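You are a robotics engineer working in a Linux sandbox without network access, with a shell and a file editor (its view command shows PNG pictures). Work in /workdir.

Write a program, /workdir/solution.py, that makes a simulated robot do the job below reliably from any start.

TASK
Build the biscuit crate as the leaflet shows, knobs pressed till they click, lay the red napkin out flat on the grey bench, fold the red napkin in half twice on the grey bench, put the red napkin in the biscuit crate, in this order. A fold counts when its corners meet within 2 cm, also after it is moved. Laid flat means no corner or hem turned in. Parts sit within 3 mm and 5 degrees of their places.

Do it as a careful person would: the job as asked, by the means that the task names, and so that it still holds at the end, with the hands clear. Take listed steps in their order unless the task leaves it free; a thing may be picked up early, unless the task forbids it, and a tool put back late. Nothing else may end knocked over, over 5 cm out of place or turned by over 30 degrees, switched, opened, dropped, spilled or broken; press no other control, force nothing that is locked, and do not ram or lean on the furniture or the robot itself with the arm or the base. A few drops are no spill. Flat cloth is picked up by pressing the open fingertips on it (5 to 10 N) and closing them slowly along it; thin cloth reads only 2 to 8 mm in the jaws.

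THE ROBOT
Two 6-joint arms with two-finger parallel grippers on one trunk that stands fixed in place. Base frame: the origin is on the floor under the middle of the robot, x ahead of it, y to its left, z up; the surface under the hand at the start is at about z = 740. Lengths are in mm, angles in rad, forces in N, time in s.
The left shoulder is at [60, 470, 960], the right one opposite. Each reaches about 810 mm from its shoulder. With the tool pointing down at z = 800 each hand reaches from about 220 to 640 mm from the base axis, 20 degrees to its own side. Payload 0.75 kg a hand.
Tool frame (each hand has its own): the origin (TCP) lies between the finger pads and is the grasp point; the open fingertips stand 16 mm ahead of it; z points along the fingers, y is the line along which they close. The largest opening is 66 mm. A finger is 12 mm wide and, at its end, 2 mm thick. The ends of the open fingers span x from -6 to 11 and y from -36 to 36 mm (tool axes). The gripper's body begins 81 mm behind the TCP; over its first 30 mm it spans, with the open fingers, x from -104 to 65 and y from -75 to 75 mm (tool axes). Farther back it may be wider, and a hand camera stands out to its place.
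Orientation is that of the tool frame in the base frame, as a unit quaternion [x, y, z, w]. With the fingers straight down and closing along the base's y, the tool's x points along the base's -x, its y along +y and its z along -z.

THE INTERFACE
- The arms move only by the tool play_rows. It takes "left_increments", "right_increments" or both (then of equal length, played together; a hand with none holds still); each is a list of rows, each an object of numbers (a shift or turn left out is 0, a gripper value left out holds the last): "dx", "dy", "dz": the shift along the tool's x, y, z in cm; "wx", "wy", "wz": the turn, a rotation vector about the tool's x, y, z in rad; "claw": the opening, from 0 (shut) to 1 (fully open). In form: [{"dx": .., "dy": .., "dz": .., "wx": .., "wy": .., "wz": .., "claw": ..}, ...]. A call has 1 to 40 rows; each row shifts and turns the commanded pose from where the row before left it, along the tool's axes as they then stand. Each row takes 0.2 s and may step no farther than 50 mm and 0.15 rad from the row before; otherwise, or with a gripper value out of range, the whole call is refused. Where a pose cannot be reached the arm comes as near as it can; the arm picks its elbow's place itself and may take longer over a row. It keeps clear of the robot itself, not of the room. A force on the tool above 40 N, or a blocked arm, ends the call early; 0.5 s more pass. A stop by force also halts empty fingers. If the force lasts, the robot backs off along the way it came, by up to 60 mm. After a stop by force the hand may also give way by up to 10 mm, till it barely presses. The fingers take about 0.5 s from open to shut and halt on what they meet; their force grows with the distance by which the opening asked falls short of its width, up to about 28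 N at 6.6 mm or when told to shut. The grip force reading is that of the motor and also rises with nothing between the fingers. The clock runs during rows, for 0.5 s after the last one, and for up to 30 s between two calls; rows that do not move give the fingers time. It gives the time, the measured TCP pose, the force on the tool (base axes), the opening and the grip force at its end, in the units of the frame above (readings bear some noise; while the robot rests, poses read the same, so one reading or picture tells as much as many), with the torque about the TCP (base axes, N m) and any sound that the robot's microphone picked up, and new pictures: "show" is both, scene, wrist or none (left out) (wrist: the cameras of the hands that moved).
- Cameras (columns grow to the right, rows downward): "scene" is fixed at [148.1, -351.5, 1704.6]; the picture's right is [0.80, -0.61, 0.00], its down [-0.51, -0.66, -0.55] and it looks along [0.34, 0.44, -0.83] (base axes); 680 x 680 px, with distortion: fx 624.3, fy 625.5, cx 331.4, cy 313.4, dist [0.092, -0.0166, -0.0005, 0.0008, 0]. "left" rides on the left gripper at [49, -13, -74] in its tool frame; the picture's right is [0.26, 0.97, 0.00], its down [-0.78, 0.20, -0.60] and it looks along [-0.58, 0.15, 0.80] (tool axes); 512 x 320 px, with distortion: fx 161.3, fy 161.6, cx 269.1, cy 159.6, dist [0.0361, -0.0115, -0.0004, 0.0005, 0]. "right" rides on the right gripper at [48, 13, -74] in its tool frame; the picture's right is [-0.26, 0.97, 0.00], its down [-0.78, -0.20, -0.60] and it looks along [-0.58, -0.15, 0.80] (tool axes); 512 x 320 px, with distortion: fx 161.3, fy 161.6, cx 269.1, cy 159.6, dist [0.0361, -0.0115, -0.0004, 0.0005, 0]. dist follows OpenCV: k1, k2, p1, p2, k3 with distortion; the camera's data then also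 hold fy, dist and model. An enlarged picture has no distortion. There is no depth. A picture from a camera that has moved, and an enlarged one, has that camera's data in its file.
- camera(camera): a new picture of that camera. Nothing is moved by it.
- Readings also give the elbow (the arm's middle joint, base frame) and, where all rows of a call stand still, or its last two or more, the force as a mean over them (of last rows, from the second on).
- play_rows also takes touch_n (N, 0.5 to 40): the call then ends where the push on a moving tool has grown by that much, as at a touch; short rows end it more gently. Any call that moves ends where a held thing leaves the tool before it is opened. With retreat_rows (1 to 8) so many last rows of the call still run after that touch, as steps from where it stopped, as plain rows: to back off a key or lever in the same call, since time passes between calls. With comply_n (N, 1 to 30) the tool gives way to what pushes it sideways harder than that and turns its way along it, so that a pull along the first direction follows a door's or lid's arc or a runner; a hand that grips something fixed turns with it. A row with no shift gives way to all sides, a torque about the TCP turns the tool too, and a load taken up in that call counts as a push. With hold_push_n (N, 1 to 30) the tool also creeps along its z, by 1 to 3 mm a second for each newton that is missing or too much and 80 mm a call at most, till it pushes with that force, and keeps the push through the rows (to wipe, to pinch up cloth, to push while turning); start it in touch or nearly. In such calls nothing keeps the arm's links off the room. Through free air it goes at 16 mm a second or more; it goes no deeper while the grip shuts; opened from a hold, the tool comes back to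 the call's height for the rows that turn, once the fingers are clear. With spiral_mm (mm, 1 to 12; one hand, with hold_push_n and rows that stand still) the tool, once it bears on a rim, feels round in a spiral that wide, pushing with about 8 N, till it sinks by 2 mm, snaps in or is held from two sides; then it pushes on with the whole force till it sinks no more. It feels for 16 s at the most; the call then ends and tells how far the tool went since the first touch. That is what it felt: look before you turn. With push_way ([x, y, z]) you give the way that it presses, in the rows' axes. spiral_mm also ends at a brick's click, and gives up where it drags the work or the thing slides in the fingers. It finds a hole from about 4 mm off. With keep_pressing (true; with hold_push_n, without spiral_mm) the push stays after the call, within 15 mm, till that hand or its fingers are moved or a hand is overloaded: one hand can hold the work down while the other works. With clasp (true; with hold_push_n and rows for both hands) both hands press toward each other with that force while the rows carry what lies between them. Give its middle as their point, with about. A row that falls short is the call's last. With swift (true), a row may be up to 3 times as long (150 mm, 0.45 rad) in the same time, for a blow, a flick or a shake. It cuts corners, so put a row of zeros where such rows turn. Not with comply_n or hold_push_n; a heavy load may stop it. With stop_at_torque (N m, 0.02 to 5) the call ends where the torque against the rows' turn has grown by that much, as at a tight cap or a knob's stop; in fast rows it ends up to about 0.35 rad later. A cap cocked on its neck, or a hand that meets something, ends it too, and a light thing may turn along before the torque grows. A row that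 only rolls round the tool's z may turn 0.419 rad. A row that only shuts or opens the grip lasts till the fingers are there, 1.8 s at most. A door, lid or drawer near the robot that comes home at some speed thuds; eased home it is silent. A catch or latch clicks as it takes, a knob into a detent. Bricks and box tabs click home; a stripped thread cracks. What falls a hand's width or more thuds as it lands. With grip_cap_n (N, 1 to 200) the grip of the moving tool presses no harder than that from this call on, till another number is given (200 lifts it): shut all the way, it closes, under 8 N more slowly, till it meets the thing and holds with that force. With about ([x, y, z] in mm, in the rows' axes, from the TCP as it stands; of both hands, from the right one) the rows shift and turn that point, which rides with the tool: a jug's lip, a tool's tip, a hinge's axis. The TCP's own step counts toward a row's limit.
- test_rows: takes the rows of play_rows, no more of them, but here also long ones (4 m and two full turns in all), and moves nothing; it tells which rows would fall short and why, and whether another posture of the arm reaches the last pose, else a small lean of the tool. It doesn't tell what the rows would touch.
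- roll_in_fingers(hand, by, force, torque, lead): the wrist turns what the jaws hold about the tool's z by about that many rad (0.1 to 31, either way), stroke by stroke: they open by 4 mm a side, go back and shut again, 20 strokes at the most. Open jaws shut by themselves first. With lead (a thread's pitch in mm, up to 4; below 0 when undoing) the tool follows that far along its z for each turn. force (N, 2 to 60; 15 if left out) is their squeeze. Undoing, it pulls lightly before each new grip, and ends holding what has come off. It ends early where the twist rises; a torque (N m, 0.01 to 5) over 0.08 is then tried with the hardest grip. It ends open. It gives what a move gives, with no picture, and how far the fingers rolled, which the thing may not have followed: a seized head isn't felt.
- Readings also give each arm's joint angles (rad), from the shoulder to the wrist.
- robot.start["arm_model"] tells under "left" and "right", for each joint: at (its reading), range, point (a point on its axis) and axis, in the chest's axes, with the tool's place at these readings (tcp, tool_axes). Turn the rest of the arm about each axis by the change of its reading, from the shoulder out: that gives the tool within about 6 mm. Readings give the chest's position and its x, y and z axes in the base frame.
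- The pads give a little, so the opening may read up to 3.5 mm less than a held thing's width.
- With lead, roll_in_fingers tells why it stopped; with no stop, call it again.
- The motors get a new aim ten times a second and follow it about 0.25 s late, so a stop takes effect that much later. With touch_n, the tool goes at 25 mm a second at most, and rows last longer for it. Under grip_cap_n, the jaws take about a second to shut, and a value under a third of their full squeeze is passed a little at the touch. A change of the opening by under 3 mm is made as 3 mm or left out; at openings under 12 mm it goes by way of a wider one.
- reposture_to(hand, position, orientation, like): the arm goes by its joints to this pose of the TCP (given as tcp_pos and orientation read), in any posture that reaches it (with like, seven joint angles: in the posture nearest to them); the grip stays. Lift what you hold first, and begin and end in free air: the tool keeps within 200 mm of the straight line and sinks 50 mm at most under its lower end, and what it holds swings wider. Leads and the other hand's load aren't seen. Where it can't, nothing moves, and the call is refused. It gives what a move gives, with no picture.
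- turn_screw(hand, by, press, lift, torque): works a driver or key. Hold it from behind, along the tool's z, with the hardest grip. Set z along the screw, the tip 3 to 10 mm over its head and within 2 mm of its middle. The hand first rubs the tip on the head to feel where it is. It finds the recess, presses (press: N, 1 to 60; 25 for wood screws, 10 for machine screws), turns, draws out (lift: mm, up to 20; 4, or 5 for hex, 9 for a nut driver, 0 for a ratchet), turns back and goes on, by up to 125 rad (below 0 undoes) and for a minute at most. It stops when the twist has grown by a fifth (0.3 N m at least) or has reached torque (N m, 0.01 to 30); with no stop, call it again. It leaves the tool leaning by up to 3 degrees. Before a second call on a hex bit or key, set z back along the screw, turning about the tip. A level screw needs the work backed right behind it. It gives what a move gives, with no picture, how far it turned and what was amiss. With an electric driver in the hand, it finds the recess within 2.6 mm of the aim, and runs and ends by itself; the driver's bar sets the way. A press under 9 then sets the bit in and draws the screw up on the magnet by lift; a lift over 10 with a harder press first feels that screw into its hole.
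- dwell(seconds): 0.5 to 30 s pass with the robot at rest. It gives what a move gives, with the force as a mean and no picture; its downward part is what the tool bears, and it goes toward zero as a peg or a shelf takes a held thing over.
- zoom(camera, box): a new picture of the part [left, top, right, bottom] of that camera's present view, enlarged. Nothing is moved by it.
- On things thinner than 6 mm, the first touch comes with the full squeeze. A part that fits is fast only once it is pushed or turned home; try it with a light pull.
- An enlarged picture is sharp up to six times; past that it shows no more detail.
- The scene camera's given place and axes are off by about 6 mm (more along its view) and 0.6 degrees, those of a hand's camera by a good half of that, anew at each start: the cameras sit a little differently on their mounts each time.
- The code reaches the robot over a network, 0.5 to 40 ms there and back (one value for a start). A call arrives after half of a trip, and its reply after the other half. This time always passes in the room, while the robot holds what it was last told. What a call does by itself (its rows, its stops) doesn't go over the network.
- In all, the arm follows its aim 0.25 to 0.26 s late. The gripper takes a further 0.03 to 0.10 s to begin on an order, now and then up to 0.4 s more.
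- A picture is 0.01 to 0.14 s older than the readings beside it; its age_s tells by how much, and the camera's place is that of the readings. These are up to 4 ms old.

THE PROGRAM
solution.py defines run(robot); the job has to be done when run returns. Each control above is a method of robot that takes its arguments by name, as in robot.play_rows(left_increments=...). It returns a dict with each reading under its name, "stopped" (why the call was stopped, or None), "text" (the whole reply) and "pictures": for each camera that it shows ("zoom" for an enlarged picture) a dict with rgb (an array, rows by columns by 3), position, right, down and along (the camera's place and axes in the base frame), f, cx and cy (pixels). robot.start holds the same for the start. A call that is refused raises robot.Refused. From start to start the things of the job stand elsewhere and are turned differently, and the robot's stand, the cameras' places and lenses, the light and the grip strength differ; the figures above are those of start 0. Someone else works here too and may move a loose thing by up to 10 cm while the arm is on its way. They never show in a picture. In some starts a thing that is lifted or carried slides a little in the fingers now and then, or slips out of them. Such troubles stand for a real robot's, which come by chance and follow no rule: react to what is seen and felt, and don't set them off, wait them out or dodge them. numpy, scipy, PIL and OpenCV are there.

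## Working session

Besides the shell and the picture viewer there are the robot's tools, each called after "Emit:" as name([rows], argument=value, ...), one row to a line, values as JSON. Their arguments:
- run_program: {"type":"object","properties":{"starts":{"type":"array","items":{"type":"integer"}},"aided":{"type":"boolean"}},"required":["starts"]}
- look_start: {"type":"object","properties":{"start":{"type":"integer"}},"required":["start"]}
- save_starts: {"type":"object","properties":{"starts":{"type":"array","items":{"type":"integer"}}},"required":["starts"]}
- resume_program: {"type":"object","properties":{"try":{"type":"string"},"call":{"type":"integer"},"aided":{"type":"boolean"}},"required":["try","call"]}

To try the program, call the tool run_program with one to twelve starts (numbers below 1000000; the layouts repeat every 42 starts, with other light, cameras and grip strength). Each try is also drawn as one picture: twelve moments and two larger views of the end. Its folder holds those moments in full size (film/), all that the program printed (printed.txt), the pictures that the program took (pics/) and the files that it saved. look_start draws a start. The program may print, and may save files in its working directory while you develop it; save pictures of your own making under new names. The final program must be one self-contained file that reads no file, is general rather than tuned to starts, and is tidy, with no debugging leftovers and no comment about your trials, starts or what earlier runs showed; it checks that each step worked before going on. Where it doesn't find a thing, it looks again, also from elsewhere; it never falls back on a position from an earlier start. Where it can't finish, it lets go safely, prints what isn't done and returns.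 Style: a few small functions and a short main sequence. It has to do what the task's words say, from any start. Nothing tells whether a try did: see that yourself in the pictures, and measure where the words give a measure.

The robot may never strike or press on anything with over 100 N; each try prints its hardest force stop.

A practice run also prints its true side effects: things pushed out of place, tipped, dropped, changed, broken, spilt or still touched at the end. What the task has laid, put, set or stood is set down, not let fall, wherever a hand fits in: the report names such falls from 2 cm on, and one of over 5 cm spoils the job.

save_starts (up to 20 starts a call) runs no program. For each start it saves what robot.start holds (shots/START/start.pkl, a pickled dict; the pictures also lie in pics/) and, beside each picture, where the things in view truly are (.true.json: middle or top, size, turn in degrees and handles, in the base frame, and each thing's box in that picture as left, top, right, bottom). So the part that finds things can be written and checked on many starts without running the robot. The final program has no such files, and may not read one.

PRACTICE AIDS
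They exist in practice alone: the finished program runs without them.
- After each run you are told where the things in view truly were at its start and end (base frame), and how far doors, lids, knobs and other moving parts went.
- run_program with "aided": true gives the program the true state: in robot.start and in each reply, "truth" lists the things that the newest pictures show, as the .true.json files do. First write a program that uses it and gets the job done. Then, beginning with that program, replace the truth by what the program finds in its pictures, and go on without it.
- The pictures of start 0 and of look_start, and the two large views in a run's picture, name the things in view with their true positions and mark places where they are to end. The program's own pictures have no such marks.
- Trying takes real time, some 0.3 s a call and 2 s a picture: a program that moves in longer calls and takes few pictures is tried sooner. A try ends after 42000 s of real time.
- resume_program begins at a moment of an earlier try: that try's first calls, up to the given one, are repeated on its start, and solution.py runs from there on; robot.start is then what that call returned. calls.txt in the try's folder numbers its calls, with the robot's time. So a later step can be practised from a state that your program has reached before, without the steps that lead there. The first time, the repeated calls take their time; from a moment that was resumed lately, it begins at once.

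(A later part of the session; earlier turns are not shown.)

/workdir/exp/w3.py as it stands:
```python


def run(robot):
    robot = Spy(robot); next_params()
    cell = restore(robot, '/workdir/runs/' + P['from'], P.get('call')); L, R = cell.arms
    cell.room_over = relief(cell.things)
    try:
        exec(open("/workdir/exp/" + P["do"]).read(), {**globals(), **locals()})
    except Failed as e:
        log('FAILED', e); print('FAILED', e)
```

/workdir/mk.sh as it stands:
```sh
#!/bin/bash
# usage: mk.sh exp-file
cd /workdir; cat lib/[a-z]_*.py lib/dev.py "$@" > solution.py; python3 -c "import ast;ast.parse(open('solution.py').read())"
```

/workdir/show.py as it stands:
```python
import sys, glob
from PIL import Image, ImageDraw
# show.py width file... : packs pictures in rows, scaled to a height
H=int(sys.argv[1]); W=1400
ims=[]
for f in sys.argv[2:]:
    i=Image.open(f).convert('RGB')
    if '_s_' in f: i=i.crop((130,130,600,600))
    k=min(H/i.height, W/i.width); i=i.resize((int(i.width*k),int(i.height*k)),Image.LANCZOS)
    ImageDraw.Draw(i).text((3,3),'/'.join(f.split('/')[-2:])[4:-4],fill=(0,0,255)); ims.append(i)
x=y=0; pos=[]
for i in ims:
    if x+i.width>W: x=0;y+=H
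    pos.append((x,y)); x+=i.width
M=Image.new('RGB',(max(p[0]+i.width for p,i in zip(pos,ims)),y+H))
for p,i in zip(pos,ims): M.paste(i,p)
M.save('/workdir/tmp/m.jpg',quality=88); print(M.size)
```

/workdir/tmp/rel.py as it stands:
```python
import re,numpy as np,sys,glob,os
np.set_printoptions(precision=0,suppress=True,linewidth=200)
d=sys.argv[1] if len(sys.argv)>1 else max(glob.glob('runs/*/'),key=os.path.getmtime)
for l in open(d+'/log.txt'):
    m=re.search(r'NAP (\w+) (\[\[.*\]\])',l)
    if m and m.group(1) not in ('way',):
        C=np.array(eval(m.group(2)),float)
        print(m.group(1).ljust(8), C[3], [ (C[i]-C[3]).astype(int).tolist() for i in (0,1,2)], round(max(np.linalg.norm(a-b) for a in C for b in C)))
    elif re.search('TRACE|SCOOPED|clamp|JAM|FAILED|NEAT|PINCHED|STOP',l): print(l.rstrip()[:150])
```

```bash
cd /workdir; python3 tmp/rel.py; d=$(ls -dt runs/*/ | head -1); grep corner $d/log.txt; python3 show.py 200 $(ls $d/[pv]0*.jpg | sort -t/ -k4.2)
```

```text
laid4    [ 528. -170.  741.] [[1, -2, 1], [6, 1, 0], [0, 7, 6]] 10
1103 #829 NEAT 4 [-0.3  2.7  6.2  7.2] squares 16 regular 16 [3.1 3.5 3.6 4.1 4.8 7.7]
1116 #839    STOP play_rows stopped in row 1 (right hand): the held thing left the tool; the commanded pose is now the measured one
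1119 #842    STOP play_rows stopped in row 1 (right hand): the held thing left the tool; the commanded pose is now the measured one
1127 #851    STOP play_rows stopped in row 1 (right hand): the held thing left the tool; the commanded pose is now the measured one
1128 #852   clamp [(4.3, 0.0)]
shut     [ 520. -162.  741.] [[0, 0, 11], [-6, 4, 1], [-4, 5, 25]] 26
1130 #854 SCOOPED 4.30 0.20
scooped  [ 520. -162.  764.] [[-2, 2, 13], [-5, 4, -1], [-12, 7, 27]] 30
hang     [384. -38. 764.] [[27, -28, -21], [36, -52, -19], [42, -56, -17]] 72
laid     [384. -38. 764.] [[27, -28, -21], [36, -52, -19], [42, -56, -17]] 72
out      [384. -38. 764.] [[27, -28, -21], [36, -52, -19], [42, -56, -17]] 72
laid4    [384. -38. 764.] [[27, -28, -21], [36, -52, -19], [42, -56, -17]] 72
1168 #880 NEAT 4 [-94.2 -80.7  11.8  51.7] squares 8 regular 4 [ 3.3  3.4  9.4 10.  14.  15.6]
1168 #880 FAILED the napkin is not neatly folded
1107 #832 corner [ 538.4 -163.6  741. ] [ 539.2 -163.2  741. ] [ 520.1 -151.3  742.4   -0.    -0.1  146.2]
(1360, 400)
```

View /workdir/tmp/m.jpg

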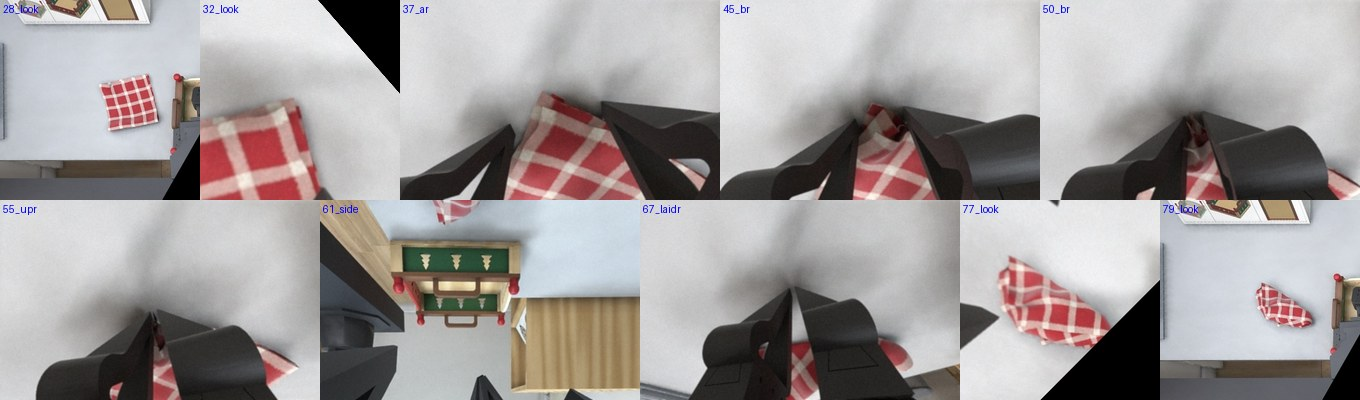

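```bash
cd /workdir; sed -i "s/clamp(\[arm\], 5)/clamp([arm], 2)/" exp/d_w.py
echo '[{"from":"124_start13/slid824.pkl","call":824,"do":"d_w.py","oracle":45,"tests":[{"s":29,"inner":1,"pitch":0.5},{}]}]' > tmp/params.json; ./mk.sh exp/w3.py
```

```text
(no output)
```

Emit:
resume_program(try="124_start13", call=824, aided=true)

```text
start 13: the program ran to its end; ended at 1231 s after 98 calls; force stops 0; side effects: none; picture: runs/129_start13/film.png
truly, at the start (base frame, mm): crate base middle [464.0, 87.0, 779.0], turned -101.0 degrees; green fir side middle [499.0, 437.0, 773.0], turned 0.0 degrees; red star side middle [499.0, 402.0, 773.0], turned 0.0 degrees; cream arched side middle [499.0, 367.0, 784.0], turned 0.0 degrees; green fir side middle [500.0, 332.0, 773.0], turned 0.0 degrees; handle rail middle [499.0, 518.0, 781.0], turned 0.0 degrees; handle rail middle [499.0, 475.0, 781.0], turned 0.0 degrees; red corner knob middle [296.0, 506.0, 751.0], turned -63.0 degrees; red corner knob middle [282.0, 429.0, 751.0], turned -5.0 degrees; red corner knob middle [377.0, 285.0, 751.0], turned -68.0 degrees; red corner knob middle [286.0, 331.0, 751.0], turned 159.0 degrees; red napkin middle [483.0, -229.0, 757.0], its own corners [[441.0, -255.0, 740.0], [388.0, -229.0, 757.0], [434.0, -199.0, 771.0], [572.0, -304.0, 741.0]], 25% lying open; grey bench top [645.0, 30.0, 740.0], turned 90.0 degrees; biscuit crate top [464.0, 87.0, 749.0], turned -101.0 degrees; crate parts board middle [474.0, 422.0, 750.0], turned -90.0 degrees
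truly, at the end (base frame, mm): crate base middle [370.0, -406.0, 779.0], turned -93.0 degrees; red star side middle [255.0, -401.0, 775.0], turned -93.0 degrees; cream arched side middle [485.0, -410.0, 786.0], turned 87.0 degrees; green fir side middle [375.0, -291.0, 775.0], turned -3.0 degrees; handle rail middle [375.0, -291.0, 822.0], turned -3.0 degrees; red corner knob middle [490.0, -296.0, 823.0], turned 63.0 degrees; red corner knob middle [260.0, -286.0, 823.0], turned 121.0 degrees; red napkin middle [433.0, -114.0, 756.0], its own corners [[521.0, -158.0, 751.0], [530.0, -156.0, 754.0], [535.0, -163.0, 757.0], [494.0, -159.0, 751.0]], 19% lying open; grey bench top [645.0, 30.0, 740.0], turned 90.0 degrees; crate parts board middle [474.0, 422.0, 750.0], turned -90.0 degrees; biscuit crate leaflet middle [795.0, 30.0, 873.0], turned -90.0 degrees
```

```bash
cd /workdir; python3 tmp/rel.py | grep -v STOP; d=$(ls -dt runs/*/ | head -1); grep corner $d/log.txt; python3 show.py 200 $(ls $d/[pv]0*.jpg | sort -t/ -k4.2)
```

```text
laid4    [ 528. -170.  741.] [[1, -2, 1], [6, 1, 0], [0, 7, 6]] 10
1103 #829 NEAT 4 [-0.3  2.7  6.2  7.2] squares 16 regular 16 [3.1 3.5 3.6 4.1 4.8 7.7]
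1131 #849   clamp [(5.9, 12.0)]
shut     [ 528. -165.  740.] [[4, -2, 11], [3, -9, 16], [-4, -8, 28]] 29
1133 #851 SCOOPED 5.30 16.40
scooped  [ 525. -165.  761.] [[5, -3, 12], [4, -8, 15], [-3, -6, 30]] 31
hang     [ 433. -103. 1001.] [[9, -7, 7], [9, -13, 8], [7, -19, 24]] 31
laid     [ 527. -155.  743.] [[5, -4, 12], [4, -10, 15], [-2, -9, 30]] 31
out      [ 519. -152.  741.] [[12, -2, 0], [15, -9, 0], [12, -13, 10]] 20
laid4    [ 519. -152.  741.] [[12, -2, 0], [15, -9, 0], [12, -13, 10]] 20
1170 #877 NEAT 4 [-45.4 -24.8 -19.3   1.4] squares 15 regular 12 [ 7.1  7.5  8.6  9.   9.6 20.2]
1193 #897   clamp [(4.6, 18.8)]
shut     [ 513. -149.  754.] [[16, 1, -4], [21, -1, 11], [25, -3, 13]] 28
1195 #899 SCOOPED 4.60 14.20
scooped  [ 510. -151.  776.] [[17, 1, -3], [22, 0, 8], [25, -4, 12]] 28
hang     [ 418.  -99. 1013.] [[15, 2, -9], [22, -1, -3], [25, -7, -3]] 26
laid     [ 506. -157.  757.] [[16, 1, -4], [22, -1, 6], [25, -5, 8]] 27
out      [ 494. -159.  751.] [[27, 1, 0], [36, 3, 3], [41, -4, 6]] 42
1107 #832 corner [ 538.4 -163.6  741. ] [ 539.2 -163.2  741. ] [ 514.3 -147.4  742.4   -0.    -0.1  146.2]
1174 #880 corner [ 534. -149.  741.] [ 521.7 -147.   741. ] [ 508.9 -134.4  742.4   -0.    -0.1  149.8]
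(1360, 800)
```

View /workdir/tmp/m.jpg

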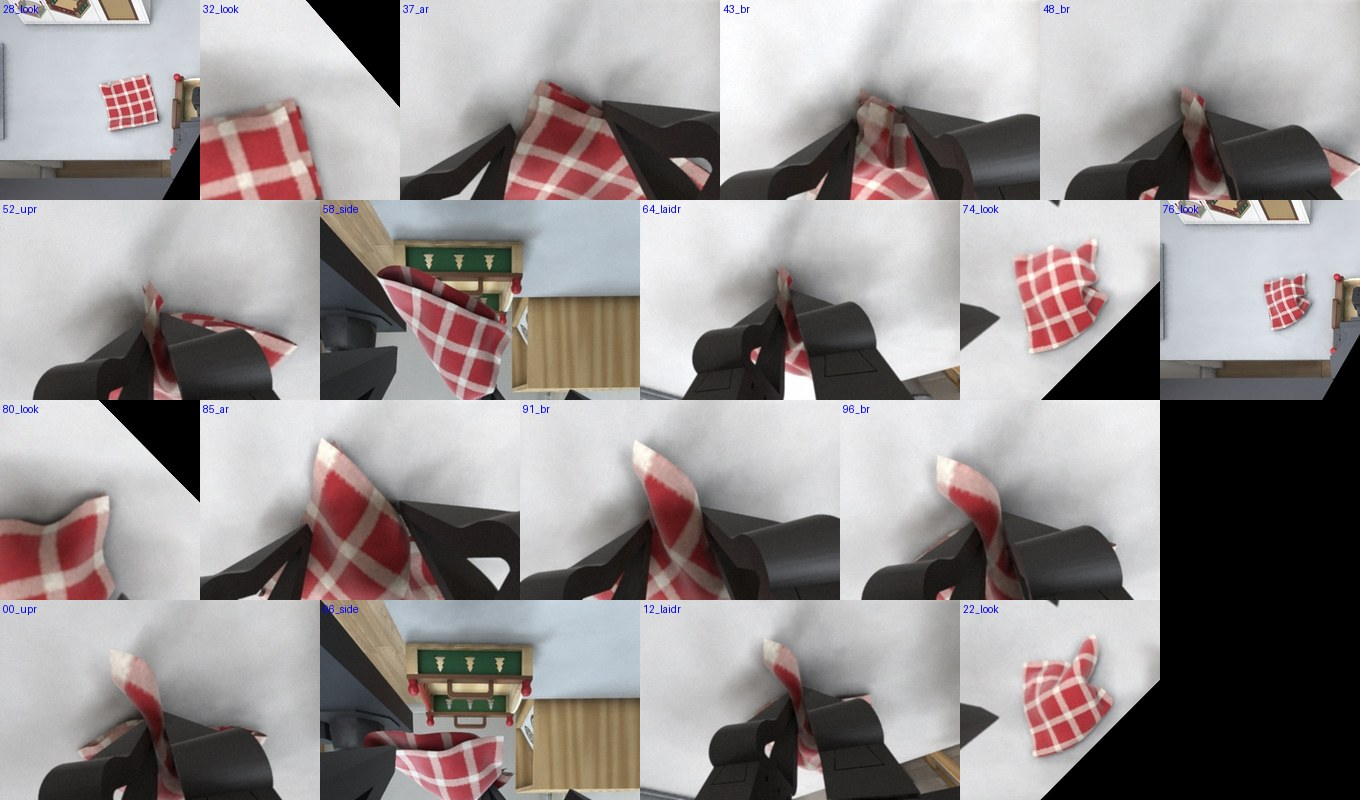

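```bash
cd /workdir; wc -l lib/*.py; cat lib/o_fold.py lib/p_main.py
```

```text
    81 lib/a_geom.py
    38 lib/base0.py
    84 lib/c_eye.py
    65 lib/d_shape.py
   122 lib/dev.py
   178 lib/e_fit.py
    35 lib/f_parts.py
   278 lib/g_arm.py
   104 lib/h_cell.py
    30 lib/i_find.py
   266 lib/j_crate.py
   318 lib/k_knobs.py
   187 lib/l_napkin.py
   292 lib/m_hold.py
   207 lib/n_flat.py
   159 lib/o_fold.py
    81 lib/p_main.py
  2525 total


# ---------------------------------------------------------------- folding the napkin and putting it in

STRIP_AT = frame(MIDDLE - 15 * Y, turn(Z, 90))     # x points from the crease to the hems
CRATE_ASIDE = frame([378, -402, BENCH], turn(Z, -3))


def neat(look, layers):
    """Whether the napkin lies as one rectangle of the size that so many layers make, with the squares of its top layer in their rows."""
    corners, places = look.box(), look.squares(0.42)
    excess = np.sort(np.linalg.norm(corners - np.roll(corners, 1, axis=0), axis=1)) - SIDE / np.array([2, 2, layers / 2, layers / 2])
    numbers, steps = grid_of(places)
    bends = places - numbers @ steps
    regular = len(np.unique(numbers[np.linalg.norm(bends - np.median(bends, axis=0), axis=1) < 9], axis=0))
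    log('NEAT', layers, excess, 'squares', len(places), 'regular', regular, np.sort(np.linalg.norm(bends - np.median(bends, axis=0), axis=1))[-6:])
    if ORACLE[0] is not None: return ORACLE[0] #D
    return regular >= 64 / layers - 2 and np.all(excess > -12) and np.all(excess < [14, 16, 20, 26])


def laid_corners(cell, layers):
    """The corners of the napkin, which has to lie flat or neatly folded."""
    look = find_napkin(cell, (450, 0), 290)
    gaps(cell.robot, 'laid%d' % layers, layers)
    if not (neat(look, layers) if layers > 1 else lies_flat(look)):
        raise Failed("the napkin is not neatly folded")
    return look.box()


def pinch_middle(cell, corners):
    """Pinches up a ridge across the middle of the flat napkin, with a hand at each end of it. False if the hands get no hold."""
    ends, stances = np.array([corners[2:].mean(0), corners[:2].mean(0)]), {}
    across = unit(ends[0] - ends[1])
    for arm, end in zip(cell.arms, ends):
        side = side_of(arm)
        _, stances[arm], arm.inner = footing(cell, arm, end - 20 * side * across, heading(across) - 90, 44, [side], -side * np.arange(0.1, 0.65, 0.1))
        if stances[arm] is None:
            raise Failed("the napkin is out of reach")
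        swing_over(arm, posed(stances[arm]), HOVER)
    nip(stances, 44, 2)
    gaps(cell.robot, 'pinched')
    return got_hold(*stances)


def lay_double(cell):
    """Lifts the ridge till both halves hang side by side, and draws them down on to the bench toward the robot."""
    starts = {arm: stance_of(arm) for arm in cell.arms}
    span = np.linalg.norm(np.subtract(*starts.values())[:2])
    lean = lambda arm, k: tipped(side_of(arm) * Y, 0.1) + tipped(-X, 0.5 * k)
    route = lambda *stops: {arm: [holding(arm, [x, side_of(arm) * span / 2, BENCH + up], 0, lean(arm, k)) for x, up, k in stops] for arm in starts}
    glide({arm: [moved(start, 140 * Z)] for arm, start in starts.items()}, 12, 0)
    glide(route((560, 190, 0)), 14, 4)
    gaps(cell.robot, 'hung')
    glide(route((545, 150, 0), (490, 110, 0.3), (430, 55, 0.7), (385, 26, 1), (350, 17, 1)), 10, 2)
    glide({arm: [moved(stance_of(arm), [-8, 0, 3])] for arm in cell.arms}, 3, 2, 24, grip_cap_n=200)
    glide({arm: [moved(stance_of(arm), [-22, 0, 18]), moved(stance_of(arm), [-22, 0, 90])] for arm in cell.arms}, 10)
    gaps(cell.robot, 'out')


def fold_once(cell):
    for _ in range(4):
        if pinch_middle(cell, laid_corners(cell, 1)):
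            return lay_double(cell)
    raise Failed("the napkin is not folded")


def turn_strip(cell, corners):
    """Turns the once folded napkin on the bench till one of its ends is toward the robot and its crease is on the right."""
    sides = corners - np.roll(corners, 1, axis=0)
    start = frame(corners.mean(0), turn(Z, wrap(heading(max(sides, key=np.linalg.norm)) + 45, 180) + 45))
    poses = [nudged(start, k * gap(start, STRIP_AT)) @ np.diag([1, 1 + 0.02 * k, 1, 1]) for k in np.linspace(0, 1, 10)]
    slide({arm: [eased(arm, np.r_[apply(T, spot)[:2], BENCH + 3, tipped(side_of(arm) * Y, 0.28), yaw + heading(T[:, 0])]) for T in poses]
           for arm, spot, yaw in ((cell.left, (-30, 120, 0), -45), (cell.right, (0, -110, 0), -90))})


def turn_over(cell, corners):
    """Takes the near end of the once folded napkin with both hands, and lays it on the far end. False if the hands get no hold."""
    inward, inset = heading(corners[1:3].mean(0) - corners.mean(0)), P.get('side', 26) * unit(corners[3] - corners[0])
    ends = {cell.left: corners[[3, 2]] - inset, cell.right: corners[:2] + inset}
    if not scoop(cell, {arm: (end[0], inward) for arm, end in ends.items()}, P.get('depth', DEPTH), 2, {arm: -side_of(arm) for arm in ends},
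                 {arm: -side_of(arm) * np.arange(0.3, 0.65, 0.1) for arm in ends}) or not got_hold(*ends):
        return False
    gaps(cell.robot, 'scooped')
    route = lambda *stops: {arm: [holding(arm, far + along * level(inward) + up * Z, inward, tipped(side_of(arm) * Y, 0.3)) for along, up in stops]
                            for arm, (_, far) in ends.items()}
    glide(route((-290, 50), (-235, 95), (-165, 115)), 10)
    gaps(cell.robot, 'apex')
    peek(ends, 'apex', 90)
    glide(route((-100, 80), (-50, 35), (-P.get('short', 30), 20)), 10, 2)
    gaps(cell.robot, 'down')
    peek(ends, 'down')
    roll_out(cell.arms, inward, 24, 32)
    gaps(cell.robot, 'out')
    return True


def fold_again(cell):
    for _ in range(5):
        corners = laid_corners(cell, 2)
        if not (in_place(corners) and np.linalg.norm(corners[3] - corners[0]) < 0.7 * SIDE):
            turn_strip(cell, corners)
        elif turn_over(cell, corners):
            return
    raise Failed("the napkin is not folded twice")


def take_folded(cell):
    """Lifts the folded napkin by the corner where its creases meet."""
    arm = cell.right
    for _ in range(4):
        corners = laid_corners(cell, 4)
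        closed = corners[P.get('m', 0)]
        inward = heading(corners.mean(0) - closed)
        if scoop(cell, {arm: (closed, inward)}, P.get('mdepth', 44), 4) and got_hold(arm):
            gaps(cell.robot, 'scooped')
            now = stance_of(arm)[:3]
            return glide({arm: [holding(arm, now + along * level(inward) + up * Z, inward) for along, up in ((20, 60), (70, 170), (70, 230))]}, 10)
    raise Failed("the folded napkin is not taken up")


def put_in(cell):
    """Draws the hanging napkin in over a corner of the crate, so that its loose corners trail as they land."""
    arm = cell.right

    def route(*stops):
        diagonal = cell.base.T @ frame(FLOOR * Z, turn(Z, 45))
        return {arm: [holding(arm, apply(diagonal, [along, 0, up]), heading(diagonal[:, 0])) for along, up in stops]}

    take_folded(cell)
    gaps(cell.robot, 'hang')
    watch_from(cell, 100)
    find_crate(cell)
    glide(route((225, 250)), 10, 3)
    trace(cell, 'hang')
    for stop in P['route']: #D
        glide(route(stop), 8, 1); trace(cell, 'way') #D
    roll_out([arm], heading(cell.base.T[:, 0]) - 135, 4, 22, 180)
    look = look_in_crate(cell)
    gaps(cell.robot, 'in', 4, 'right')
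    if not neat(look, 4):
        raise Failed("the napkin does not lie folded in the crate")


def look_in_crate(cell):
    return look_over(cell, cell.right, cell.base.T[:3, 3], 150, FLOOR + 3)


def take_out(cell):
    """Sees to it that the napkin is not in the crate."""
    for _ in range(6):
        back_off([cell.right], 180)
        look = look_in_crate(cell)
        inside = look.points[np.abs(apply(inv(cell.base.T), look.points)[:, :2]).max(1) < 110]
        if len(inside) * DOT ** 2 < 0.03 * SIDE ** 2:
            return
        spot = 0.6 * cell.base.T[:3, 3] + 0.4 * cell.chance.choice(inside)
        if pluck(cell, cell.right, spot, FLOOR + 2) and got_hold(cell.right):
            trail(cell.right, (320, 150), (500, -150))
            let_go(cell.right)


# ---------------------------------------------------------------- the job

def free_hands(cell):
    """Sets down whatever the hands hold, and takes them clear."""
    room_over = relief(cell.things)
    for arm in cell.arms:
        for elsewhere in (False, True):
            with contextlib.suppress(Failed, cell.robot.Refused):
                if 1 < arm.width < 27 and arm.squeeze > 0.25:
                    if elsewhere:
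                        arm.swing(frame([400, 330 * side_of(arm), CARRY + 25], pointing_down()))
                    spare = room_over(apply(arm.goal, hand_points(arm.width))) - 26
                    glide({arm: [at_height(arm, stance_of(arm)[2] - BENCH - max(spare, 0))]}, 10)
                break
        with contextlib.suppress(Failed, cell.robot.Refused):
            any(arm.play([arm.goal] * 3, max(arm.width, 36), grip_cap_n=200) for _ in range(2))
            back_off([arm], 170)
    for arm in cell.arms:
        with contextlib.suppress(Failed, cell.robot.Refused):
            park(arm)


def persist(cell, step, tries, undo=None):
    """Does a step. After a failure it frees the hands, undoes what is in the way, and begins the step anew."""
    for attempt in range(tries):
        try:
            if attempt and undo:
                undo(cell)
            return step(cell)
        except (Failed, cell.robot.Refused) as reason:
            log('RETRY', step.__name__, reason)
            if attempt == tries - 1 or not cell.has_time():
                raise
            free_hands(cell)


def build_crate(cell):
    parts = survey(cell)
    for arm in cell.arms:
        calibrate(cell, arm, cell.base)
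        park(arm)
    persist(cell, put_aside, 3)
    move_crate(cell, cell.left, CRATE_AT, 9)
    build_walls(cell, parts)
    checkpoint(cell, 'walls')
    if persist(cell, fit_knobs, 3):
        print("Not done: a knob is on its peg but was not heard to click.")


def make_room(cell):
    """Moves the crate from between the hands to the right."""
    put_aside(cell)
    move_crate(cell, cell.right, CRATE_ASIDE, 13)


def stow_napkin(cell):
    lay_flat(cell)
    checkpoint(cell, 'flat')
    fold_once(cell)
    checkpoint(cell, 'once')
    fold_again(cell)
    checkpoint(cell, 'twice')
    put_in(cell)


def run(robot):
    robot = Spy(robot) #D
    cell = Cell(robot)
    try:
        build_crate(cell)
        checkpoint(cell, 'built')
        persist(cell, make_room, 3)
        checkpoint(cell, 'room')
        persist(cell, stow_napkin, 30, take_out)
        log('DONE')
    except (Failed, robot.Refused) as reason:
        print(f"Not done: {reason}.")
        log('FAILED', reason)
    free_hands(cell)
```

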